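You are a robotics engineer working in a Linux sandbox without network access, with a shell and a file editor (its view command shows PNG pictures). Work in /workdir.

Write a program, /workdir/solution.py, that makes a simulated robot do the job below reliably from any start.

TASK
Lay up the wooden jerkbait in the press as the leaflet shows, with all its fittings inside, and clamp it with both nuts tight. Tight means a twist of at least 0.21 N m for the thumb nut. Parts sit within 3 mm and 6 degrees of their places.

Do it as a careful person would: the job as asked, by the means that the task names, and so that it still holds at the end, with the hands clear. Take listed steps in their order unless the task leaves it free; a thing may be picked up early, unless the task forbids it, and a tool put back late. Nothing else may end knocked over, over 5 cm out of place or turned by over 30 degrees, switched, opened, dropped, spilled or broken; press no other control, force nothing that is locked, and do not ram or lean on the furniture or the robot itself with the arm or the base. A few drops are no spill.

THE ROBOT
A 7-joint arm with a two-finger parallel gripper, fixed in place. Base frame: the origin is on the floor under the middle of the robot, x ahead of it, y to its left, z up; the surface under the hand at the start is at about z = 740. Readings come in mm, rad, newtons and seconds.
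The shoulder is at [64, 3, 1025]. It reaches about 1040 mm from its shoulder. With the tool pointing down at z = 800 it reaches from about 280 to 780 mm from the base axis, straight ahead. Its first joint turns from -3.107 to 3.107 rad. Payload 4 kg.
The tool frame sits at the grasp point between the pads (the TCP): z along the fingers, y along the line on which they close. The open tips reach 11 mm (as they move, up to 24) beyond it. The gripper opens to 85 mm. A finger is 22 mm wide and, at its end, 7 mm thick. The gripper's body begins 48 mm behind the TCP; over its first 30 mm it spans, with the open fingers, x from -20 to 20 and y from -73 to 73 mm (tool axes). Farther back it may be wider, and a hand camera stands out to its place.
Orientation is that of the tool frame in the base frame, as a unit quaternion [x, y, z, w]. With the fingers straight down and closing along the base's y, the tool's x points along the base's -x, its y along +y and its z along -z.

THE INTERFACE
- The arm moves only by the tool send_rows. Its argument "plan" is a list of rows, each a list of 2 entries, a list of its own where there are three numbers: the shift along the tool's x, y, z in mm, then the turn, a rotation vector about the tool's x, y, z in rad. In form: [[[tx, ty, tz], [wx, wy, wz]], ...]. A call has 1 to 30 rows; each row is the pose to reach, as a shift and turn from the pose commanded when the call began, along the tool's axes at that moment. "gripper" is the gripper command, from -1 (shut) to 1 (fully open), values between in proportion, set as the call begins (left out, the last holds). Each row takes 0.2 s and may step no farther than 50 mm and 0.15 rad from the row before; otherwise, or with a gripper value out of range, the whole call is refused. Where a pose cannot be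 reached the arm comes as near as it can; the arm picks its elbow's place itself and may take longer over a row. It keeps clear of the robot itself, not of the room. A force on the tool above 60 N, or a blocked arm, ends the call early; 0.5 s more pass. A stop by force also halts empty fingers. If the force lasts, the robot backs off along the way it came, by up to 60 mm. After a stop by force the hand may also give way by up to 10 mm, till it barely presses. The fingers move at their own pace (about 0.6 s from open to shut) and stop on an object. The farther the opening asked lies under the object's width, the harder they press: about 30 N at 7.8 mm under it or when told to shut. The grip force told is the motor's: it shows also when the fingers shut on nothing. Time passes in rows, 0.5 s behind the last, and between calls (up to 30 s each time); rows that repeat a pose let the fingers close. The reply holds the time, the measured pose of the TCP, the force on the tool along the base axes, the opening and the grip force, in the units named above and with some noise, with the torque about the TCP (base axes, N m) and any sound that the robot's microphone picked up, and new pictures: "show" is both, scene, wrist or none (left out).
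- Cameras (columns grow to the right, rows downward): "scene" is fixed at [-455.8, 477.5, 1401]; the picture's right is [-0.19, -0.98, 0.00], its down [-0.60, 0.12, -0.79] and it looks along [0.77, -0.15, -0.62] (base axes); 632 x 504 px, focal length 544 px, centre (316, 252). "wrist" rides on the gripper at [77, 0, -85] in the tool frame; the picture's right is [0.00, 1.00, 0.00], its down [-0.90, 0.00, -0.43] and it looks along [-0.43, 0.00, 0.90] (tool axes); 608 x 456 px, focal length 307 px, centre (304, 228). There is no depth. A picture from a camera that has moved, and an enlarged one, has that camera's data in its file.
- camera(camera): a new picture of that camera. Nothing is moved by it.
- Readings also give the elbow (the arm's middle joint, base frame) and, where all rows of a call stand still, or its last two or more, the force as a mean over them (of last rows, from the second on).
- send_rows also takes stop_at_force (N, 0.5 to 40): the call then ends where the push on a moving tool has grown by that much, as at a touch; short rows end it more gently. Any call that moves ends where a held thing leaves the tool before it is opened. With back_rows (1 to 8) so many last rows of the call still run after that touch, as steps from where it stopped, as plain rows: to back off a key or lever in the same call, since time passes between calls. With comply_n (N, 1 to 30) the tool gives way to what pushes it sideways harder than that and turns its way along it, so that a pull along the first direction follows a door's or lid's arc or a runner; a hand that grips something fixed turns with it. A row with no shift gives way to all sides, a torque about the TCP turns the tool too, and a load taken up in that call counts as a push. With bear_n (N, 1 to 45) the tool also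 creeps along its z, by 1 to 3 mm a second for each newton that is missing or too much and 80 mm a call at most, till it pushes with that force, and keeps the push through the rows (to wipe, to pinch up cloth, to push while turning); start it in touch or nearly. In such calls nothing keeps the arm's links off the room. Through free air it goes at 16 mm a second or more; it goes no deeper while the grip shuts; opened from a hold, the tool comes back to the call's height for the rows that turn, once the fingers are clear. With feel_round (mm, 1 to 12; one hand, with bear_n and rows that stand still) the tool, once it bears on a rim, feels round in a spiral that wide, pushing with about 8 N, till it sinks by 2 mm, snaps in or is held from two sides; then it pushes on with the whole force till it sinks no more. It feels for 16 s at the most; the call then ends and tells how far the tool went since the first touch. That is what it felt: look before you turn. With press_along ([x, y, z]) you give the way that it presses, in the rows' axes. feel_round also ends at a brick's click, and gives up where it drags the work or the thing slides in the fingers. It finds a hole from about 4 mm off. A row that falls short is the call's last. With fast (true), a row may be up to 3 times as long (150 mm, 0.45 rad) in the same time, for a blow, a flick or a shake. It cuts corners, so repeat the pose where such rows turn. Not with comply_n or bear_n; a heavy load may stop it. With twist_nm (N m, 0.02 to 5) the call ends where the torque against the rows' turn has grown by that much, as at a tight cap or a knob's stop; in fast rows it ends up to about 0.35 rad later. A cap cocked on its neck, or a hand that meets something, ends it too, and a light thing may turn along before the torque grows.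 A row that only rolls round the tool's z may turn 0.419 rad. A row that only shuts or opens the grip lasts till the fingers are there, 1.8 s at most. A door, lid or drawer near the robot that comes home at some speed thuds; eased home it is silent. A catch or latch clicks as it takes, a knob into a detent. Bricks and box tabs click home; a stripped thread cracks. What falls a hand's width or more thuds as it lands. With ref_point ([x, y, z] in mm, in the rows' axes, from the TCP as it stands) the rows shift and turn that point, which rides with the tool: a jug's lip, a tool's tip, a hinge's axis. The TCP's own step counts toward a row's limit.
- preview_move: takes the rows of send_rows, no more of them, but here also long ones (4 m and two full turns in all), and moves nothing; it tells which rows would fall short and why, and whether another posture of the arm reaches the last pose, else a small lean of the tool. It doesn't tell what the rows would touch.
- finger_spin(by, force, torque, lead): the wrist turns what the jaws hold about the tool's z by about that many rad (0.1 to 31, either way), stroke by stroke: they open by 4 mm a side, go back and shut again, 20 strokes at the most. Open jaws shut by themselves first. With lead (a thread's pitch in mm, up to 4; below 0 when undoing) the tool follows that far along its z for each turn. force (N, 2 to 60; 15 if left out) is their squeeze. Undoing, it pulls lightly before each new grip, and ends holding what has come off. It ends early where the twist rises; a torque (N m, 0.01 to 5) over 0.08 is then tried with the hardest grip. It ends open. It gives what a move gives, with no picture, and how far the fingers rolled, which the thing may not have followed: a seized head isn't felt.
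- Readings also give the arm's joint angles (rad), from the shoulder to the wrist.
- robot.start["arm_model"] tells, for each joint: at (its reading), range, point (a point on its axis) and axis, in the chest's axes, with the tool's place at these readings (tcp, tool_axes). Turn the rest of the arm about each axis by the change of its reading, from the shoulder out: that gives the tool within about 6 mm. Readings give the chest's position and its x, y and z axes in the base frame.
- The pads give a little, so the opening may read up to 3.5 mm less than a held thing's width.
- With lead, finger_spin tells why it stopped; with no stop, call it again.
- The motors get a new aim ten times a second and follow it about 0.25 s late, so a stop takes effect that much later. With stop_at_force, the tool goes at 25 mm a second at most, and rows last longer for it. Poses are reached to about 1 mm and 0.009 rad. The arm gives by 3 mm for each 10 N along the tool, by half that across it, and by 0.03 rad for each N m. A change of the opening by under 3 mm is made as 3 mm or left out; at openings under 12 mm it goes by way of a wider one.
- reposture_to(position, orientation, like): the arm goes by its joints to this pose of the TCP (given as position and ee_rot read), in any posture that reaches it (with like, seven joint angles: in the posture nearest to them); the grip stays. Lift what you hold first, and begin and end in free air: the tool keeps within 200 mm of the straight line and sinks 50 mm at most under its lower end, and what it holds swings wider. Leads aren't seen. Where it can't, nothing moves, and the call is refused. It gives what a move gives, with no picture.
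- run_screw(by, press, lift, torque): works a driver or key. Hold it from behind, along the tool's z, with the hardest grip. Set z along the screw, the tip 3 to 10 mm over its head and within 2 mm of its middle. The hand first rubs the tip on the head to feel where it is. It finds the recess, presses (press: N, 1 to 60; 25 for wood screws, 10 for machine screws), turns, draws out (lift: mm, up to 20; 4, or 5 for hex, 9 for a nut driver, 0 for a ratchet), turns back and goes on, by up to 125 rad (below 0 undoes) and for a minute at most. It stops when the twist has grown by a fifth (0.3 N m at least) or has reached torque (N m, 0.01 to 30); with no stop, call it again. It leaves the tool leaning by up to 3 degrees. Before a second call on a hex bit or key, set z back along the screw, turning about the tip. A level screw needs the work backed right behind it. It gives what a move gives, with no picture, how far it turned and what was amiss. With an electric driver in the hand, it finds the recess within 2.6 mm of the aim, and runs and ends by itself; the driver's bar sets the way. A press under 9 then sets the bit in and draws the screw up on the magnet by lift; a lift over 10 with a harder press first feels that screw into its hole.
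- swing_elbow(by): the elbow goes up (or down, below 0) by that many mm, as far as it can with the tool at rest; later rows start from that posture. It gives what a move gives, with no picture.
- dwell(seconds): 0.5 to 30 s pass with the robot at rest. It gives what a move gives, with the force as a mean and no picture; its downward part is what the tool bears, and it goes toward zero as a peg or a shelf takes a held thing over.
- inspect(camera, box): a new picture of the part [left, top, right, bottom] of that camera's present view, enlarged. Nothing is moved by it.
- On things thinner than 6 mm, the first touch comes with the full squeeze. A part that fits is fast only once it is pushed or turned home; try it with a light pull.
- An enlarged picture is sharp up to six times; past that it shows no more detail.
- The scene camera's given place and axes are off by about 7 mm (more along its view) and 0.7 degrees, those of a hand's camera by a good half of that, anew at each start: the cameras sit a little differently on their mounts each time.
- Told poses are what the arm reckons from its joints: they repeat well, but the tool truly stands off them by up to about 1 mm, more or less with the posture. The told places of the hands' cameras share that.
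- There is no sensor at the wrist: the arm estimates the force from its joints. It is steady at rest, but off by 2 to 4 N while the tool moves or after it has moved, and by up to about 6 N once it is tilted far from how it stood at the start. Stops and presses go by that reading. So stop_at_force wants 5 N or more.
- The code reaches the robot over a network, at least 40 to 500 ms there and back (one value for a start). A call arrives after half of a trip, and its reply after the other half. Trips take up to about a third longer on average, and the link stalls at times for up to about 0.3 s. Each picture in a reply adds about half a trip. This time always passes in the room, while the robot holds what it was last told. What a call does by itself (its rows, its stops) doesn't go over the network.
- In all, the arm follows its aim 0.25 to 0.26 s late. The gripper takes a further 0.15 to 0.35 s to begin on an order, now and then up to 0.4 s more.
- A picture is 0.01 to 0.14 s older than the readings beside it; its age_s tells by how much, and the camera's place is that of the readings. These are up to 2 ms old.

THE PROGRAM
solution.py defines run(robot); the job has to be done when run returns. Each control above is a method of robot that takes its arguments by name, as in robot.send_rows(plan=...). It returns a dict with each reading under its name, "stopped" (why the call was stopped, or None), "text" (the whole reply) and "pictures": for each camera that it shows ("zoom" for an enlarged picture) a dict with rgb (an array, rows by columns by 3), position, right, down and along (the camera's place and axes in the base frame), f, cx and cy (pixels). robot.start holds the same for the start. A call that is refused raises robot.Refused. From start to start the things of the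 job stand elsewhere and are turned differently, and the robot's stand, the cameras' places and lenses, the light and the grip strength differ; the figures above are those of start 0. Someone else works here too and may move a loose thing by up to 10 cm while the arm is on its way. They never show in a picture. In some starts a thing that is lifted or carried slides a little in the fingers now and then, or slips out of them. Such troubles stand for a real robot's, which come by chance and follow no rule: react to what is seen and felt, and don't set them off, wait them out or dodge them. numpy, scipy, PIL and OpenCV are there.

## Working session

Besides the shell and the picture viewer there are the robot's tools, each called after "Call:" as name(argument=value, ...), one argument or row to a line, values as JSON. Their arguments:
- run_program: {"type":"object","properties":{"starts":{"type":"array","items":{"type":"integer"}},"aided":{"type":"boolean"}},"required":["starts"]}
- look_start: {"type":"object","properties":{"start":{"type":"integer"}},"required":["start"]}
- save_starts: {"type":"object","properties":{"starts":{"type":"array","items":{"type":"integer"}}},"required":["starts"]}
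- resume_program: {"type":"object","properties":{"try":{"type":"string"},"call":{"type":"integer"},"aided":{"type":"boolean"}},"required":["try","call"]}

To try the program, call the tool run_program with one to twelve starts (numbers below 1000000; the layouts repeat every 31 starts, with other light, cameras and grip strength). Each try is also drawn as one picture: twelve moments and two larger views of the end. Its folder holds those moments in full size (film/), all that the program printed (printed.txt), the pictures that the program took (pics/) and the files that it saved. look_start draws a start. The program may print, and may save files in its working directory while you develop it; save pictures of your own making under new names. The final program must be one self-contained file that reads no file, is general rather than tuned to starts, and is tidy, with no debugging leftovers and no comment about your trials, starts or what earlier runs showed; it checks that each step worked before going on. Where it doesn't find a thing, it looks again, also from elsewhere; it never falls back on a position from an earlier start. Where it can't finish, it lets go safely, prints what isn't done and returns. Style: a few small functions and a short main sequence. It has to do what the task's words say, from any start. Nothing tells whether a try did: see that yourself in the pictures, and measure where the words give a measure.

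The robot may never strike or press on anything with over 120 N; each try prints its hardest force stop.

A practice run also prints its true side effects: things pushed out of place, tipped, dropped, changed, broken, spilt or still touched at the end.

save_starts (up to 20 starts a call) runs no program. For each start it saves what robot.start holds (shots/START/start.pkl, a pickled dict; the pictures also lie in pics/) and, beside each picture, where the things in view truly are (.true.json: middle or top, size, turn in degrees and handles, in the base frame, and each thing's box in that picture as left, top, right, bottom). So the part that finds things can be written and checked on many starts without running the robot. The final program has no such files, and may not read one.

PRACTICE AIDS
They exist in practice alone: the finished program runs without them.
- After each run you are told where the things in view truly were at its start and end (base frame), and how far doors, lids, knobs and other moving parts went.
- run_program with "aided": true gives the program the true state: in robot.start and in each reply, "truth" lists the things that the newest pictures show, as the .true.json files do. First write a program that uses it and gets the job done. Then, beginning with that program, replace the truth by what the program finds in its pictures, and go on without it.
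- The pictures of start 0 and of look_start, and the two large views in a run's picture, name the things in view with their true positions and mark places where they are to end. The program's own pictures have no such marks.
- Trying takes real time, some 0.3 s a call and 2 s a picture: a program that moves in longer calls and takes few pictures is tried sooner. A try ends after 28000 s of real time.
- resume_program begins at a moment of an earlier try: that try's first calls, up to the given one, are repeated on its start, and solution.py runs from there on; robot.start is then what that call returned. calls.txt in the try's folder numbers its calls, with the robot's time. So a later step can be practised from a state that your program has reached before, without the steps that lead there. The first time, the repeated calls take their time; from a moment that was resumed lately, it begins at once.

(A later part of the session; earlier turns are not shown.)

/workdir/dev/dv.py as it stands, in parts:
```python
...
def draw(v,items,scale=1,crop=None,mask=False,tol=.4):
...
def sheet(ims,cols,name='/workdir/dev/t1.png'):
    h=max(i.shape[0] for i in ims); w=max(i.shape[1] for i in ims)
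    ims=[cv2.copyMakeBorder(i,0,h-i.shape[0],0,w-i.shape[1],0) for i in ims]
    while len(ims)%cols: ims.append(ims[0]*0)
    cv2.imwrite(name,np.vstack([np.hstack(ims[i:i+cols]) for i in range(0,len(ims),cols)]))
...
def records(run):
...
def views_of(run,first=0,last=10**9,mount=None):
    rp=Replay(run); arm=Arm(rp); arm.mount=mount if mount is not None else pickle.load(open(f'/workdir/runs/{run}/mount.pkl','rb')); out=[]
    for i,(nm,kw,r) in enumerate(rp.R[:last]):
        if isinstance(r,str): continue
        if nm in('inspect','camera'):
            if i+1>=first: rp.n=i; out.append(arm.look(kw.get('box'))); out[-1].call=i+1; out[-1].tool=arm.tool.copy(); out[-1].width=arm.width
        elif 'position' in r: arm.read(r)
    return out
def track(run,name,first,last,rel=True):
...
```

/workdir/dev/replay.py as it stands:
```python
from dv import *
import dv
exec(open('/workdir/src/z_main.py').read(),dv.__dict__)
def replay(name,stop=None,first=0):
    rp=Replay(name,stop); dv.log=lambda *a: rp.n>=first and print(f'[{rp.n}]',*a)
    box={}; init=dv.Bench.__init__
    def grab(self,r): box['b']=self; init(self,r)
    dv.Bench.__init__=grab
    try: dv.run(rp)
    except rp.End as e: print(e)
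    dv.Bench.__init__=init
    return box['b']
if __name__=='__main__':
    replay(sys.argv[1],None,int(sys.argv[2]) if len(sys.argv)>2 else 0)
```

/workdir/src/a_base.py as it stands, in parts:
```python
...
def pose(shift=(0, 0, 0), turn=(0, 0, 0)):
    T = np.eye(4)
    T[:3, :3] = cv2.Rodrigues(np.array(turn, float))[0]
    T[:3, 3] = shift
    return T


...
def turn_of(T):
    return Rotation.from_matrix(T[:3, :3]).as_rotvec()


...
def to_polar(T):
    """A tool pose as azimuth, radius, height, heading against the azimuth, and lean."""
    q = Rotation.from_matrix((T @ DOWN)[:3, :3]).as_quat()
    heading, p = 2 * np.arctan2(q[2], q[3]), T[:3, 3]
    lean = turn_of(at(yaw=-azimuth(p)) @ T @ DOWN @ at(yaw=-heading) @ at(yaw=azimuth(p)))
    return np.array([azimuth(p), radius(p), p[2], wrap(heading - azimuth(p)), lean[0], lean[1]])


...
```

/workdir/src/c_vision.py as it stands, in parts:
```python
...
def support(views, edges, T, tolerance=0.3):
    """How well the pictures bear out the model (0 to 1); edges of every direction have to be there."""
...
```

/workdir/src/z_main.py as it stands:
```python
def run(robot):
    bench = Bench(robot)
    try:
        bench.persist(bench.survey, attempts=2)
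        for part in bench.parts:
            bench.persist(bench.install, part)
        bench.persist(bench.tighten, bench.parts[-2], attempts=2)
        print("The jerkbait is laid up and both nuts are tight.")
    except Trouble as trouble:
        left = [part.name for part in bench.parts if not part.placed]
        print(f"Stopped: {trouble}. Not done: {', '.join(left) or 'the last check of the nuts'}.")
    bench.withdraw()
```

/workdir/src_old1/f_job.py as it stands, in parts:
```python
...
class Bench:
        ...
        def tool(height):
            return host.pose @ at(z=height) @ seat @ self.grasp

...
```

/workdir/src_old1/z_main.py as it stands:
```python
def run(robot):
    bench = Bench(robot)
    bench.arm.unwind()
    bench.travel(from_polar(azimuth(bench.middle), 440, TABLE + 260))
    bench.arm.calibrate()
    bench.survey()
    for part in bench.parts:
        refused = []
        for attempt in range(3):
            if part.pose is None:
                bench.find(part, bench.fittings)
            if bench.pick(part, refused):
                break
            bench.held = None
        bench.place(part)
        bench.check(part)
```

```bash
cd /workdir/dev; python3 -c "
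from dv import *
track('017_start51','medium',141,152); print()
track('017_start44','thumb',341,352); print()
track('017_start49','bar',316,352); print()
track('017_start49','xx',410,424)
s,R=records('017_start49')
for c in (413,414,415,416,417,418,419,420): print(c,R[c-1][0],len(R[c-1][1].get('plan',[])),np.array(R[c-1][2]['joint angles']))
print(R[417][2]['text'][:600])
"
```

```text
142 [409.1 456.5 870.3] w 20.9 F [1.1, -0.5, -1.4]  [([688.0, 312.0, 759.0], 88.0, 0, [749.0, 769.0])]
143 [668.2 375.7 857.9] w 20.9 F [-1.0, -0.7, -0.7]  "
145 [671.8 247.4 858.3] w 20.9 F [0.7, -1.0, -0.6]  "
147 [688.2 312.5 859. ] w 20.9 F [-0.9, -1.0, -0.4]  "
148 [687.4 312.3 801.1] w 20.9 F [0.6, -0.7, 0.4]  [([678.0, 379.0, 759.0], 85.0, 0, [749.0, 769.0])]
150 [687.3 312.6 801.2] w 25.9 F [0.6, -0.8, 0.5]  "
151 [687.7 313.2 876.6] w 25.9 F [0.4, -1.2, 0.3]  "
152 [ 623.8  232.  1014. ] w 25.9 F [0.1, -0.7, -0.1]  "

342 [427.2 209.5 890.3] w 39.9 F [1.2, -0.4, -0.4]  [([641.0, 94.0, 757.0], -61.0, 0, [749.0, 766.0]), ([708.0, 109.0, 757.0], -33.0, 0, [749.0, 766.0])]
343 [606.3 153.5 849.7] w 39.9 F [0.0, 1.0, -0.9]  "
345 [642.7  28.2 853.8] w 39.9 F [1.2, 0.6, -1.5]  "
347 [641.6  94.1 852.6] w 39.9 F [1.2, -0.7, 1.5]  "
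348 [641.3  94.3 798. ] w 39.9 F [-0.1, 1.7, -0.2]  [([671.0, 151.0, 757.0], -63.0, 0, [749.0, 766.0]), ([708.0, 109.0, 757.0], -33.0, 0, [749.0, 766.0])]
350 [641.2  94.1 797.5] w 45.2 F [-0.5, 1.5, 0.1]  "
351 [641.   93.7 872.8] w 45.2 F [0.7, 1.2, -0.1]  "
352 [ 607.1   41.6 1015. ] w 45.2 F [-0.6, 0.4, -1.4]  "

316 [645.2 229.9 858.9] w 85.3 F [-0.1, 0.3, -1.0]  [([747.0, 168.0, 760.0], 125.0, 13, [749.0, 771.0])]
318 [696.5 251.2 852.4] w 85.3 F [1.4, -0.5, -0.6]  "
319 [712.7 234.4 805.1] w 40.0 F [0.9, -0.7, -0.8]  "
321 [712.8 234.4 805.2] w 40.0 F [1.0, -0.7, -0.8]  "
322 [718.9 216.3 778.6] w 40.0 F [1.0, -0.7, -1.2]  "
323 [718.9 216.4 778.8] w 28.1 F [1.4, -0.9, -0.8]  [([748.0, 168.0, 760.0], 125.0, 12, [749.0, 771.0])]
324 [719.  216.2 793. ] w 28.1 F [1.4, -0.1, -1.8]  [([748.0, 168.0, 774.0], 125.0, 12, [763.0, 785.0])]
325 [696.9 251.8 853.4] w 28.1 F [1.2, -1.0, -1.2]  [([726.0, 203.0, 835.0], 125.0, 12, [824.0, 846.0])]
326 [368.5 261.9 907.1] w 28.1 F [0.1, 1.2, -1.0]  [([416.0, 292.0, 887.0], -148.0, 0, [879.0, 896.0])]
328 [286.1 357.8 907. ] w 28.1 F [-0.1, -0.9, -0.8]  [([334.0, 388.0, 888.0], -148.0, 0, [880.0, 896.0])]
331 [369.8 333.8 865. ] w 28.1 F [-0.8, 0.7, -0.2]  [([417.0, 364.0, 845.0], -147.0, 1, [835.0, 855.0])]
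332 [369.3 334.3 848.4] w 28.1 F [-1.3, 0.0, -0.3]  [([417.0, 365.0, 828.0], -147.0, 1, [818.0, 838.0])]
334 [367.6 334.  840.1] w 28.1 F [-0.3, 0.8, 0.2]  [([416.0, 365.0, 822.0], -147.0, 1, [811.0, 834.0])]
335 [368.2 333.8 815.8] w 28.1 F [-2.8, -0.1, 7.8]  [([416.0, 365.0, 797.0], -147.0, 0, [789.0, 805.0])]
336 [368.1 333.8 846.1] w 28.1 F [-1.4, 0.8, -0.6]  [([416.0, 364.0, 827.0], -147.0, 0, [819.0, 835.0])]
338 [368.1 333.4 840.2] w 28.1 F [-1.2, 1.2, -1.2]  [([416.0, 364.0, 822.0], -147.0, 1, [812.0, 833.0])]
339 [368.2 333.2 815.7] w 28.1 F [0.0, -0.2, 6.4]  [([416.0, 364.0, 797.0], -147.0, 0, [789.0, 805.0])]
340 [368.  333.6 844.5] w 28.1 F [-0.9, 1.0, -1.5]  [([416.0, 364.0, 826.0], -147.0, 0, [817.0, 834.0])]
342 [366.1 333.  839.2] w 28.1 F [-0.1, 1.1, -0.9]  [([414.0, 364.0, 821.0], -147.0, 1, [811.0, 832.0])]
343 [366.2 332.5 815.2] w 28.1 F [-1.9, 1.8, 1.2] stopped in row 20: the force on the tool chan [([414.0, 364.0, 797.0], -147.0, 0, [789.0, 805.0])]
344 [367.8 333.9 844.1] w 28.1 F [-1.0, 1.2, 0.1]  [([416.0, 365.0, 821.0], -147.0, 4, [804.0, 839.0])]
346 [366.4 336.2 837.9] w 28.1 F [-11.0, -6.3, 1.9]  [([416.0, 367.0, 818.0], -148.0, 2, [806.0, 830.0])]
347 [367.1 337.  837.1] w 28.1 F [-0.1, 1.5, -0.2] stopped in row 4: the force on the tool chang [([415.0, 367.0, 817.0], -148.0, 2, [804.0, 830.0])]
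348 [367.1 337.  862.6] w 28.1 F [-0.6, 1.0, -1.1]  [([415.0, 367.0, 843.0], -148.0, 2, [830.0, 855.0])]
349 [696.8 251.2 853.1] w 28.1 F [1.5, -0.2, -2.3]  [([723.0, 204.0, 827.0], 123.0, 16, [793.0, 861.0])]
350 [719.  214.9 792.8] w 28.1 F [0.5, -1.2, -0.3]  [([745.0, 167.0, 768.0], 123.0, 15, [740.0, 797.0])]
351 [718.1 215.9 781.3] w 28.1 F [-0.7, 1.4, 4.0]  [([745.0, 168.0, 761.0], 124.0, 13, [744.0, 777.0])]
352 [718.2 215.8 781.6] w 33.2 F [1.0, 0.2, -0.3]  [([745.0, 169.0, 760.0], 125.0, 14, [749.0, 771.0])]

410 [529.  437.1 842.7] w 30.0 F [0.6, 0.8, 0.1]  []
411 [528.8 436.7 839.4] w 29.7 F [0.5, -1.0, -0.1]  "
412 [528.7 437.  839.1] w 29.7 F [0.3, 2.8, 2.0]  "
413 [529.  436.3 837.6] w 35.6 F [0.2, 0.1, 0.1]  "
414 [528.  436.4 912.9] w 35.6 F [-0.2, 0.8, -0.3]  "
415 [528.  436.5 913.1] w 40.8 F [-0.3, 0.8, -0.4]  "
416 [528.6 437.1 914.2] w 40.8 F [0.1, 0.9, -0.9]  "
417 [528.3 436.7 839.4] w 40.5 F [-0.1, 0.3, 0.3]  "
418 [528.4 436.5 839.4] w 40.8 F [1.0, 0.6, -0.3]  "
419 [528.6 436.6 839.6] w 45.6 F [0.9, 0.7, -0.3]  "
420 [529.  435.3 857.1] w 45.6 F [1.0, 0.1, -0.5]  "
421 [ 375.4  292.8 1019.3] w 45.6 F [0.5, 0.7, -0.7]  "
422 [ 375.3  292.8 1019.5] w 40.5 F [0.5, 0.7, -0.6]  "
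423 [528.5 436.8 916.6] w 40.5 F [0.3, 0.0, 0.8]  "
424 [528.6 437.  839.2] w 40.5 F [0.5, -0.6, 0.2]  "
413 send_rows 1 [ 0.53  1.05 -0.61  0.96 -2.57 -1.26  1.67]
414 send_rows 8 [ 0.53  0.98 -0.65  0.86 -2.59 -1.43  1.7 ]
415 send_rows 1 [ 0.53  0.98 -0.65  0.86 -2.59 -1.43  1.7 ]
416 send_rows 10 [ 0.48  1.03 -0.84  0.83 -2.44 -1.49  2.82]
417 send_rows 11 [ 0.46  1.11 -0.83  0.95 -2.4  -1.34  2.77]
418 send_rows 11 [ 0.36  1.42 -1.66  0.94 -1.65 -1.73  3.06]
419 send_rows 1 [ 0.36  1.42 -1.66  0.94 -1.65 -1.73  3.06]
420 send_rows 7 [ 0.38  1.43 -1.76  0.93 -1.57 -1.8   3.06]
clock: 667.3
position: [528.4, 436.5, 839.4]
ee_rot: [0.814, 0.581, -0.001, -0.001]
force: [1.0, 0.6, -0.3]
moment: [0.0, 0.03, 0.11]
grip_width: 40.8
finger_force: 0.0
joint angles: [0.365, 1.422, -1.658, 0.941, -1.646, -1.728, 3.061]
elbow: [451.9, 137.1, 1092.9]
out of reach, approached as far as the arm can: row 5 (row 5: joint 7 at its end (1 is at the shoulder); short by 0.0 mm and 0.07 rad)
joints allow a turn about the tool's z of: [6.109, 0.0]
chest position: [0.1, -0.1, 1024.9]
chest axes: [[1.0, 0.0, 0.0], [0.0, 1.0, 0.0], [0.0, 0.0, 1.0]]
```

```bash
cd /workdir; for s in 35 40 44 49 51 58; do echo == $s; awk '/\] pick /{name=$3" "$4; g=$0; sub(/.*grasp/,"",g); sub(/\] [0-9.]+ \[.*/,"&",g); split(g,a,"]"); gg=a[1]"]"substr(a[2],1,5)} /in hand/{ if (name ~ /bar|half/) print name, gg, $0}' runs/017_start$s/log.txt | cut -c1-150; done; cd dev; cat > t_a.py <<'E'
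from dv import *
V=views_of('017_start49',330,333); V2=views_of('017_start36',98,101)
sheet([draw(v,[],mask=False) for v in V+V2],2)
E
python3 t_a.py
```

```text
== 35
grooved half  [-0.   -0.   10.56] 0.0  [69]   in hand 0.84 0.84 moved [ 0.33 -0.19 -0.34] [-1.16 -4.76  2.05]
grooved half  [-0.   -0.   10.56] 0.0  [72]   in hand 0.83 0.83 moved [ 0.02 -0.02 -0.06] [-1.22  0.47  0.47]
plain half  [ 7.54 -0.   23.66] 0.3  [301]   in hand 0.68 0.68 moved [-0.17  0.05  1.52] [-1.93  1.39  1.09]
plain half  [ 7.54 -0.   23.66] 0.3  [304]   in hand 0.67 0.67 moved [-0.07  0.    0.46] [-1.73  8.89 -0.01]
clamp bar  [45.    0.   26.46] 0.0  [330]   in hand 0.58 0.58 moved [ 0.38  0.06 -0.03] [ 0.33 -5.87  3.46]
clamp bar  [45.    0.   26.46] 0.0  [333]   in hand 0.58 0.58 moved [-0.01 -0.06  0.13] [-0.17 -0.13  0.38]
clamp bar  [45.    0.   26.46] 0.0  [360]   in hand 0.58 0.58 moved [ 0.14 -0.06  0.37] [-0.22  0.11 -1.28]
clamp bar  [45.    0.   26.46] 0.0  [363]   in hand 0.53 0.53 moved [ 0.02 -0.03  0.11] [-0.08  1.4   0.27]
== 40
grooved half  [-10.     0.    10.56] 0.0  [69]   in hand 0.81 0.81 moved [ 0.37  0.19 -0.11] [0.22 2.25 0.06]
grooved half  [-10.     0.    10.56] 0.0  [72]   in hand 0.83 0.83 moved [ 0.01 -0.   -0.03] [0.45 0.21 0.09]
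plain half  [-2.84  0.   23.29] 0.15 [331]   in hand 0.65 0.65 moved [-0.06 -0.03  1.  ] [-0.14 -8.53 -1.83]
plain half  [-2.84  0.   23.29] 0.15 [334]   in hand 0.68 0.68 moved [ 0.07 -0.01 -0.39] [ 0.21  5.06 -0.13]
clamp bar  [45.    0.   26.46] 0.0  [360]   in hand 0.63 0.63 moved [-0.39  0.05  0.62] [ 0.2   0.86 -0.55]
clamp bar  [45.    0.   26.46] 0.0  [363]   in hand 0.59 0.59 moved [-0.09  0.05  0.04] [ 0.07 -2.41 -1.05]
== 44
grooved half  [-10.    -0.    10.56] 0.0  [69]   in hand 0.8 0.8 moved [-0.26 -0.21  0.13] [-1.3  -0.3   0.29]
grooved half  [-10.    -0.    10.56] 0.0  [72]   in hand 0.81 0.81 moved [ 0.05 -0.   -0.11] [-1.21  1.8   0.4 ]
plain half  [-5.   -0.   22.56] 0.0  [301]   in hand 0.58 0.58 moved [-0.71 -0.02  0.25] [ -0.96 -10.6   -0.5 ]
plain half  [-5.   -0.   22.56] 0.0  [304]   in hand 0.59 0.59 moved [ 0.02  0.1  -0.25] [-1.37  0.95 -0.36]
clamp bar  [45.    0.   26.46] 0.0  [330]   in hand 0.59 0.59 moved [-0.03 -0.06  1.18] [-0.3   5.6  -1.91]
clamp bar  [45.    0.   26.46] 0.0  [333]   in hand 0.57 0.57 moved [-0.13  0.01 -0.06] [-0.02 -0.16 -0.34]
== 49
grooved half  [-10.    -0.    10.56] 0.0  [69]   in hand 0.8 0.8 moved [-2.09 -0.18  1.76] [-1.43  5.64  5.3 ]
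grooved half  [-10.    -0.    10.56] 0.0  [72]   in hand 0.82 0.82 moved [-0.01 -0.02 -0.02] [-1.01  0.25  0.89]
plain half  [-5.   -0.   22.56] 0.0  [301]   in hand 0.64 0.64 moved [-0.66  0.01  0.22] [-0.66 -1.54 -2.34]
plain half  [-5.   -0.   22.56] 0.0  [304]   in hand 0.63 0.63 moved [ 0.01  0.11 -0.17] [-1.01 -0.54 -0.39]
clamp bar  [55.69 -0.   26.63] 0.6  [330]   in hand 0.81 0.81 moved [-0.09 -0.14  0.13] [-0.93 14.16  0.45]
clamp bar  [55.69 -0.   26.63] 0.6  [333]   in hand 0.77 0.77 moved [ 0.61  0.13 -0.89] [  0.27 -35.64   0.53]
clamp bar  [55.69 -0.   26.63] 0.6  [337]   in hand 0.82 0.82 moved [-0.17  0.04  0.21] [  0.54 -20.45  -0.51]
clamp bar  [55.69 -0.   26.63] 0.6  [341]   in hand 0.81 0.81 moved [-0.37  0.03  0.47] [ -0.29 -19.38   0.52]
clamp bar  [55.69 -0.   26.63] 0.6  [345]   in hand 0.83 0.83 moved [-3.09  0.04  3.53] [ -0.15 -75.86   0.25]
clamp bar  [-31.4  -0.   25.6] 0.75 [373]   in hand 0.81 0.81 moved [-0.63  0.06  0.92] [-2.57  0.5   4.24]
clamp bar  [-31.4  -0.   25.6] 0.75 [376]   in hand 0.78 0.78 moved [ 0.69  0.09 -1.  ] [ -0.41 -31.82   1.35]
clamp bar  [-31.4  -0.   25.6] 0.75 [380]   in hand 0.79 0.79 moved [-0.49 -0.08  0.64] [  0.59 -21.09  -1.27]
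== 51
grooved half  [-0.   -0.   10.56] 0.0  [70]   in hand 0.75 0.75 moved [-5.15 -0.2   3.57] [-1.82  3.27  0.04]
grooved half  [-0.   -0.   10.56] 0.0  [73]   in hand 0.76 0.76 moved [-0.01 -0.01 -0.03] [-1.86  0.72  0.7 ]
plain half  [ 4.8  -0.   23.32] 0.6  [359]   in hand 0.65 0.65 moved [0.06 0.06 0.85] [-1.08  6.9  -0.85]
plain half  [ 4.8  -0.   23.32] 0.6  [362]   in hand 0.66 0.66 moved [ 0.1   0.02 -0.14] [-1.1  -4.63 -0.74]
clamp bar  [45.    0.   26.46] 0.0  [388]   in hand 0.58 0.58 moved [ 0.28 -0.08  1.17] [-0.22  3.19 -0.5 ]
clamp bar  [45.    0.   26.46] 0.0  [391]   in hand 0.6 0.6 moved [-0.08 -0.04  0.27] [-0.12  2.55 -0.2 ]
== 58
grooved half  [ 7.09 -0.   11.67] 0.45 [99]   in hand 0.82 0.82 moved [ 0.54 -0.13 -0.16] [-1.35  5.15  1.01]
grooved half  [ 7.09 -0.   11.67] 0.45 [102]   in hand 0.83 0.83 moved [-0.   -0.01 -0.01] [-0.84  0.1  -0.33]
plain half  [-5.   -0.   22.56] 0.0  [345]   in hand 0.6 0.6 moved [-0.14  0.11 -0.71] [ -0.82 -20.61   0.15]
plain half  [-5.   -0.   22.56] 0.0  [348]   in hand 0.6 0.6 moved [ 0.14  0.04 -0.25] [-0.68  5.67  0.2 ]
clamp bar  [45.    0.   26.46] 0.0  [374]   in hand 0.62 0.62 moved [ 0.15 -0.02  0.8 ] [-0.04 -3.33  0.32]
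clamp bar  [45.    0.   26.46] 0.0  [377]   in hand 0.6 0.6 moved [-0.04  0.03  0.2 ] [ 0.15  6.4  -0.53]
```

View /workdir/dev/t1.png

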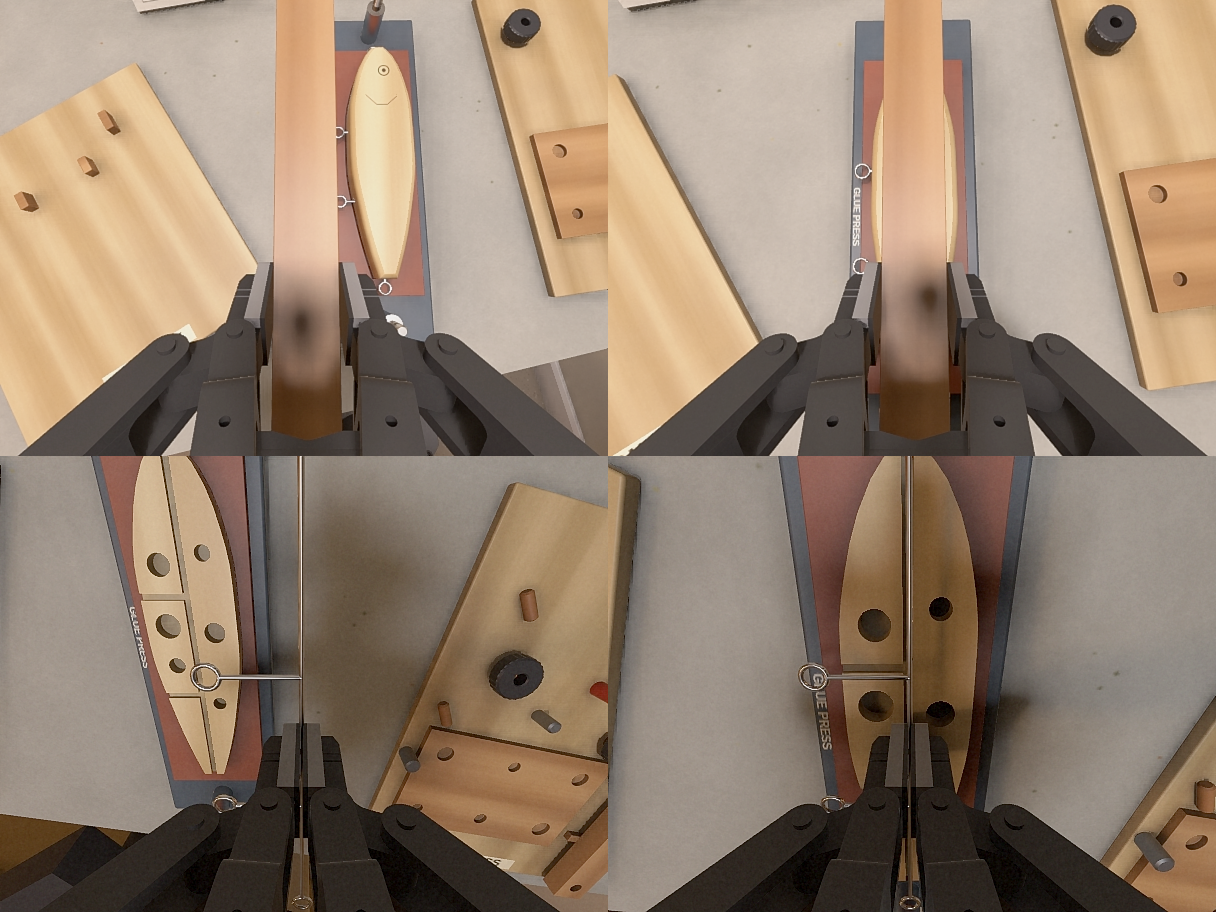

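```bash
cd /workdir/dev; python3 -c "
from dv import *
s,R=records('017_start49')
for c in list(range(352,392)):
    r=R[c-1][2]
    if 'joint angles' in r and R[c-1][0]=='send_rows': print(c,len(R[c-1][1].get('plan',[])),np.array(r['joint angles']),to_polar(pose(r['position'],Rotation.from_quat(r['ee_rot']).as_rotvec())))
"; cat > t_b.py <<'E'
from replay import *
import dv
old=dv.regauge
def spy(part,view,tool,grasp):
    g=old(part,view,tool,grasp)
    s0=support([view],part.edges,tool@inv(grasp)); s1=support([view],part.edges,tool@inv(g))
    d=inv(g)[:3,3]-inv(grasp)[:3,3]; a=turn_of(inv(g)@grasp)*1000
    out.append(f"{part.name[:9]:9s} {s0:.2f} {s1:.2f} d {d[0]:.1f} {d[2]:.1f} p {a[1]:.0f}")
    return g
dv.regauge=spy
for run in sys.argv[1:]:
    out=[]; replay(run,first=10**9); print(run); print('\n'.join(' | '.join(out[i:i+4]) for i in range(0,len(out),4)))
E
(python3 t_b.py 017_start35 017_start40 017_start44 017_start49 > /tmp/o1 &  python3 t_b.py 017_start50 017_start51 017_start58 > /tmp/o2; wait); cat /tmp/o1 /tmp/o2
```

```text
352 1 [ 0.64  1.39  0.38  0.41  0.24  1.52 -1.46] [  0.32 692.67 781.6   -1.21  -0.63   0.02]
353 7 [ 0.68  1.33  0.39  0.31  0.24  1.69 -1.44] [  0.38 684.87 852.9   -1.27  -0.63   0.05]
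354 1 [ 0.68  1.33  0.39  0.31  0.24  1.69 -1.44] [  0.38 684.79 852.6   -1.27  -0.63   0.05]
356 1 [ 0.36  0.32 -0.02  1.56  0.01  1.26 -0.  ] [   0.38  430.39 1020.2     0.      0.      0.  ]
357 13 [ 0.68  1.13  0.47  0.84  0.23  1.33 -1.41] [  0.24 652.86 852.1   -1.14  -0.65  -0.03]
359 3 [ 0.67  1.37  0.45  0.41  0.19  1.55 -1.45] [  0.34 689.9  803.6   -1.22  -0.65   0.02]
361 3 [ 0.69  1.33  0.44  0.31  0.18  1.7  -1.43] [  0.38 681.86 854.    -1.27  -0.64   0.06]
362 3 [ 0.66  1.4   0.44  0.31  0.18  1.62 -1.44] [  0.35 690.74 805.9   -1.24  -0.63   0.04]
364 2 [ 0.65  1.41  0.44  0.29  0.18  1.63 -1.44] [  0.35 691.61 804.6   -1.24  -0.63   0.04]
365 13 [ 0.65  1.41  0.44  0.39  0.18  1.54 -1.45] [  0.32 691.66 778.2   -1.21  -0.63   0.03]
366 1 [ 0.65  1.4   0.44  0.41  0.18  1.52 -1.44] [  0.32 691.69 778.7   -1.2   -0.63   0.02]
367 5 [ 0.65  1.38  0.44  0.41  0.18  1.53 -1.43] [  0.32 690.83 793.5   -1.21  -0.63   0.02]
368 4 [ 0.69  1.33  0.44  0.31  0.18  1.7  -1.42] [  0.38 681.8  853.8   -1.27  -0.63   0.06]
369 14 [ 1.51  0.24  0.84  2.46  0.86 -0.11 -1.05] [  0.7  402.67 905.3   -0.14  -0.08  -0.59]
371 4 [ 1.1   0.29 -0.2   2.31 -1.72 -0.43  1.13] [  1.01 426.23 904.2   -0.44  -0.25  -0.54]
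374 5 [ 0.76  0.43 -0.27  2.32 -1.14 -0.36  0.8 ] [  0.83 454.69 865.3   -0.26  -0.15  -0.57]
375 4 [ 0.73  0.49 -0.32  2.34 -1.03 -0.43  0.69] [  0.83 454.89 848.6   -0.26  -0.15  -0.57]
377 2 [ 0.7   0.53 -0.37  2.37 -0.93 -0.53  0.58] [  0.83 452.76 840.7   -0.25  -0.16  -0.6 ]
378 20 [ 0.68  0.63 -0.41  2.39 -0.81 -0.64  0.48] [  0.82 453.38 816.1   -0.25  -0.16  -0.61]
379 6 [ 0.71  0.52 -0.36  2.37 -0.92 -0.52  0.58] [  0.82 453.18 845.4   -0.26  -0.16  -0.61]
381 2 [ 0.7   0.55 -0.38  2.39 -0.87 -0.58  0.52] [  0.83 452.78 840.4   -0.26  -0.16  -0.62]
382 20 [ 0.69  0.64 -0.41  2.41 -0.78 -0.69  0.43] [  0.83 453.06 815.6   -0.26  -0.17  -0.63]
383 1 [ 0.7   0.64 -0.4   2.41 -0.78 -0.69  0.43] [  0.83 452.77 815.5   -0.26  -0.17  -0.63]
384 9 [ 0.81  0.33 -0.33  2.44 -1.11 -0.46  0.68] [  0.86 419.65 888.    -0.29  -0.19  -0.63]
385 5 [ 0.45  0.5  -0.71  1.98 -2.39 -0.59  2.29] [  0.94 466.5  888.3   -0.14  -0.04  -0.3 ]
387 4 [ 0.04  0.53 -0.82  1.98 -2.44 -0.57  2.66] [  0.66 465.75 889.3    0.14   0.04  -0.3 ]
389 1 [ 0.04  0.53 -0.82  1.98 -2.44 -0.57  2.66] [  0.66 465.72 889.2    0.14   0.04  -0.3 ]
390 6 [ 0.3   1.01 -0.77  1.11 -2.46 -1.24  2.79] [  0.62 613.78 850.3    0.05  -0.01  -0.02]
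The jerkbait is laid up and both nuts are tight.
017_start35
grooved h 0.73 0.84 d 0.3 -0.3 p -5 | grooved h 0.83 0.83 d 0.0 -0.1 p 0 | wire harn 0.41 0.61 d 0.2 -0.0 p 3 | wire harn 0.69 0.71 d 0.0 0.2 p -4
medium we 0.57 0.70 d 0.1 0.4 p 4 | medium we 0.65 0.65 d -0.0 0.1 p -0 | large wei 0.54 0.70 d 0.1 0.4 p -0 | large wei 0.65 0.65 d -0.0 0.1 p 3
small wei 0.67 0.67 d -0.0 -0.0 p 1 | small wei 0.61 0.62 d 0.0 0.1 p 0 | rattle    0.68 0.70 d -0.1 -0.1 p -0 | rattle    0.70 0.70 d -0.0 0.0 p 1
head dowe 0.52 0.68 d 0.1 0.4 p -3 | head dowe 0.64 0.63 d 0.0 0.0 p -1 | tail dowe 0.64 0.65 d 0.0 0.1 p 3 | tail dowe 0.57 0.59 d -0.0 0.1 p 0
plain hal 0.57 0.68 d -0.2 1.5 p 1 | plain hal 0.67 0.67 d -0.1 0.5 p 9 | clamp bar 0.32 0.58 d 0.4 -0.0 p -6 | clamp bar 0.57 0.58 d -0.0 0.1 p -0
clamp bar 0.51 0.58 d 0.1 0.4 p 0 | clamp bar 0.53 0.53 d 0.0 0.1 p 1 | head nut  0.55 0.57 d -0.2 -0.1 p -15 | head nut  0.60 0.61 d -0.2 0.2 p -4
tail nut  0.44 0.47 d -0.1 -0.0 p 5 | tail nut  0.44 0.48 d 0.1 -0.2 p -8
The jerkbait is laid up and both nuts are tight.
017_start40
grooved h 0.69 0.81 d 0.4 -0.1 p 2 | grooved h 0.83 0.83 d 0.0 -0.0 p 0 | wire harn 0.20 0.57 d 0.7 0.0 p 3 | wire harn 0.61 0.65 d 0.1 -0.2 p 32
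medium we 0.68 0.69 d 0.0 -0.0 p 0 | medium we 0.58 0.59 d 0.0 0.1 p 1 | large wei 0.68 0.68 d -0.1 0.1 p 3 | large wei 0.67 0.68 d -0.1 0.2 p 1
small wei 0.61 0.65 d 0.2 0.0 p 1 | small wei 0.64 0.66 d -0.0 0.2 p 2 | rattle    0.65 0.66 d -0.0 0.0 p 1 | rattle    0.60 0.60 d -0.0 0.1 p 2
head dowe 0.29 0.63 d -0.2 -0.8 p 5 | head dowe 0.59 0.59 d -0.0 0.1 p 2 | tail dowe 0.60 0.62 d 0.1 0.1 p 7 | tail dowe 0.59 0.59 d 0.0 -0.0 p 1
plain hal 0.56 0.65 d -0.1 1.0 p -9 | plain hal 0.67 0.68 d 0.1 -0.4 p 5 | clamp bar 0.45 0.63 d -0.4 0.6 p 1 | clamp bar 0.56 0.59 d -0.1 0.0 p -2
head nut  0.37 0.44 d 0.0 0.3 p 1 | head nut  0.50 0.50 d 0.2 -0.2 p -1 | tail nut  0.50 0.56 d -0.1 -0.1 p 1 | tail nut  0.57 0.57 d -0.0 0.0 p 2
The jerkbait is laid up and both nuts are tight.
017_start44
grooved h 0.73 0.80 d -0.3 0.1 p -0 | grooved h 0.81 0.81 d 0.1 -0.1 p 2 | wire harn 0.50 0.54 d -0.1 0.1 p -22 | wire harn 0.49 0.55 d 0.1 0.2 p -44
medium we 0.55 0.59 d 0.0 0.3 p 9 | medium we 0.62 0.64 d 0.1 -0.1 p -1 | large wei 0.58 0.63 d -0.2 0.1 p 9 | large wei 0.66 0.66 d -0.1 0.1 p -2
small wei 0.63 0.62 d 0.0 0.1 p 6 | small wei 0.58 0.60 d -0.0 0.1 p -0 | rattle    0.67 0.69 d -0.1 0.0 p 2 | rattle    0.61 0.62 d 0.0 0.0 p 2
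head dowe 0.37 0.62 d 0.2 0.7 p 4 | head dowe 0.56 0.56 d -0.0 0.1 p 3 | tail dowe 0.50 0.56 d -0.1 -0.3 p 3 | tail dowe 0.51 0.52 d -0.0 0.1 p 4
plain hal 0.43 0.58 d -0.7 0.3 p -11 | plain hal 0.59 0.59 d 0.0 -0.3 p 1 | clamp bar 0.46 0.59 d -0.0 1.2 p 6 | clamp bar 0.56 0.57 d -0.1 -0.1 p -0
head nut  0.38 0.40 d -0.1 0.2 p 7 | head nut  0.48 0.46 d -0.1 0.1 p -3 | tail nut  0.40 0.40 d -0.1 0.2 p 14 | tail nut  0.39 0.41 d -0.1 0.0 p -7
The jerkbait is laid up and both nuts are tight.
017_start49
grooved h 0.42 0.80 d -2.1 1.8 p 6 | grooved h 0.82 0.82 d -0.0 -0.0 p 0 | wire harn 0.52 0.61 d -0.0 0.2 p -46 | wire harn 0.54 0.55 d 0.5 0.1 p -36
medium we 0.60 0.67 d -0.1 -0.2 p 5 | medium we 0.73 0.73 d 0.0 -0.0 p -3 | large wei 0.52 0.71 d -0.2 0.9 p 2 | large wei 0.70 0.71 d -0.2 0.3 p 2
small wei 0.66 0.70 d 0.1 0.2 p 5 | small wei 0.66 0.66 d 0.0 -0.0 p -3 | rattle    0.65 0.69 d 0.0 0.2 p 2 | rattle    0.69 0.69 d 0.1 -0.1 p 3
head dowe 0.49 0.69 d 0.1 0.4 p -5 | head dowe 0.59 0.58 d -0.0 0.1 p 3 | tail dowe 0.53 0.64 d 0.0 -0.4 p 12 | tail dowe 0.63 0.65 d 0.1 -0.1 p -4
plain hal 0.46 0.64 d -0.7 0.2 p -2 | plain hal 0.63 0.63 d 0.0 -0.2 p -1 | clamp bar 0.74 0.81 d -0.1 0.1 p 14 | clamp bar 0.68 0.77 d 0.6 -0.9 p -36
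clamp bar 0.76 0.82 d -0.2 0.2 p -20 | clamp bar 0.76 0.81 d -0.4 0.5 p -19 | clamp bar 0.26 0.83 d -3.1 3.5 p -76 | clamp bar 0.65 0.81 d -0.6 0.9 p 1
clamp bar 0.68 0.78 d 0.7 -1.0 p -32 | clamp bar 0.71 0.79 d -0.5 0.6 p -21 | head nut  0.48 0.54 d -0.2 -0.4 p -20 | head nut  0.58 0.59 d 0.0 0.1 p 2
tail nut  0.51 0.54 d -0.0 0.3 p 10 | tail nut  0.50 0.51 d -0.0 0.0 p -3
Stopped: I can't get at the tail dowel. Not done: tail dowel, plain half, clamp bar, head nut, tail nut.
017_start50
grooved h 0.73 0.81 d -0.5 0.7 p -1 | grooved h 0.41 0.82 d -3.3 2.8 p 0 | wire harn 0.50 0.53 d -0.3 0.1 p -11 | wire harn 0.55 0.57 d 0.2 -0.0 p 12
medium we 0.59 0.61 d -0.1 0.3 p 2 | medium we 0.58 0.58 d -0.1 0.3 p 3 | large wei 0.63 0.63 d -0.1 0.3 p 4 | large wei 0.55 0.56 d -0.1 0.1 p 3
small wei 0.57 0.60 d -0.1 -0.0 p -0 | small wei 0.56 0.58 d -0.0 0.0 p 2 | rattle    0.53 0.57 d -0.1 0.5 p 0 | rattle    0.51 0.50 d -0.1 0.2 p 3
head dowe 0.45 0.52 d -0.1 -0.2 p -2 | head dowe 0.44 0.44 d -0.0 0.2 p 2
The jerkbait is laid up and both nuts are tight.
017_start51
grooved h 0.25 0.75 d -5.2 3.6 p 3 | grooved h 0.75 0.76 d -0.0 -0.0 p 1 | wire harn 0.35 0.56 d 0.1 3.1 p -4 | wire harn 0.63 0.63 d 0.0 -0.8 p 15
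medium we 0.57 0.62 d 0.1 0.1 p 4 | medium we 0.61 0.61 d 0.2 -0.3 p 2 | large wei 0.67 0.68 d 0.0 0.1 p 2 | large wei 0.61 0.62 d 0.0 0.1 p 4
small wei 0.66 0.66 d -0.0 0.0 p -0 | small wei 0.63 0.61 d 0.0 -0.0 p 3 | rattle    0.61 0.64 d -0.1 -0.1 p 4 | rattle    0.56 0.56 d 0.0 0.1 p 4
head dowe 0.55 0.63 d 0.1 0.2 p 0 | head dowe 0.55 0.55 d -0.1 0.2 p 3 | tail dowe 0.61 0.63 d -0.1 -0.1 p -1 | tail dowe 0.57 0.57 d -0.1 0.2 p 5
plain hal 0.60 0.65 d 0.1 0.8 p 7 | plain hal 0.66 0.66 d 0.1 -0.1 p -5 | clamp bar 0.52 0.58 d 0.3 1.2 p 3 | clamp bar 0.58 0.60 d -0.1 0.3 p 3
head nut  0.40 0.41 d 0.0 0.2 p 1 | head nut  0.45 0.46 d 0.1 -0.1 p 2 | tail nut  0.42 0.40 d -0.1 0.1 p 4 | tail nut  0.43 0.43 d -0.1 0.2 p -0
The jerkbait is laid up and both nuts are tight.
017_start58
grooved h 0.63 0.82 d 0.5 -0.2 p 5 | grooved h 0.82 0.83 d -0.0 -0.0 p 0 | wire harn 0.36 0.48 d 0.7 0.2 p 3 | wire harn 0.46 0.56 d -0.6 -0.2 p -14
medium we 0.62 0.66 d 0.0 0.2 p 3 | medium we 0.64 0.64 d 0.1 -0.1 p 3 | large wei 0.55 0.74 d 0.3 0.2 p 7 | large wei 0.74 0.74 d -0.0 0.0 p -4
small wei 0.69 0.71 d 0.0 0.2 p 4 | small wei 0.63 0.62 d 0.0 -0.0 p 2 | rattle    0.40 0.69 d 0.1 0.6 p -0 | rattle    0.63 0.63 d 0.0 -0.0 p 7
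head dowe 0.57 0.65 d 0.0 0.3 p 6 | head dowe 0.52 0.58 d 0.0 0.3 p 4 | tail dowe 0.51 0.63 d 0.1 0.3 p -5 | tail dowe 0.56 0.58 d -0.0 0.1 p 3
plain hal 0.52 0.60 d -0.1 -0.7 p -21 | plain hal 0.59 0.60 d 0.1 -0.3 p 6 | clamp bar 0.58 0.62 d 0.2 0.8 p -3 | clamp bar 0.59 0.60 d -0.0 0.2 p 6
head nut  0.30 0.49 d 0.3 1.1 p -6 | head nut  0.44 0.45 d 0.2 0.0 p 10 | tail nut  0.37 0.40 d -0.1 0.5 p 5 | tail nut  0.44 0.40 d -0.2 0.3 p 10
```

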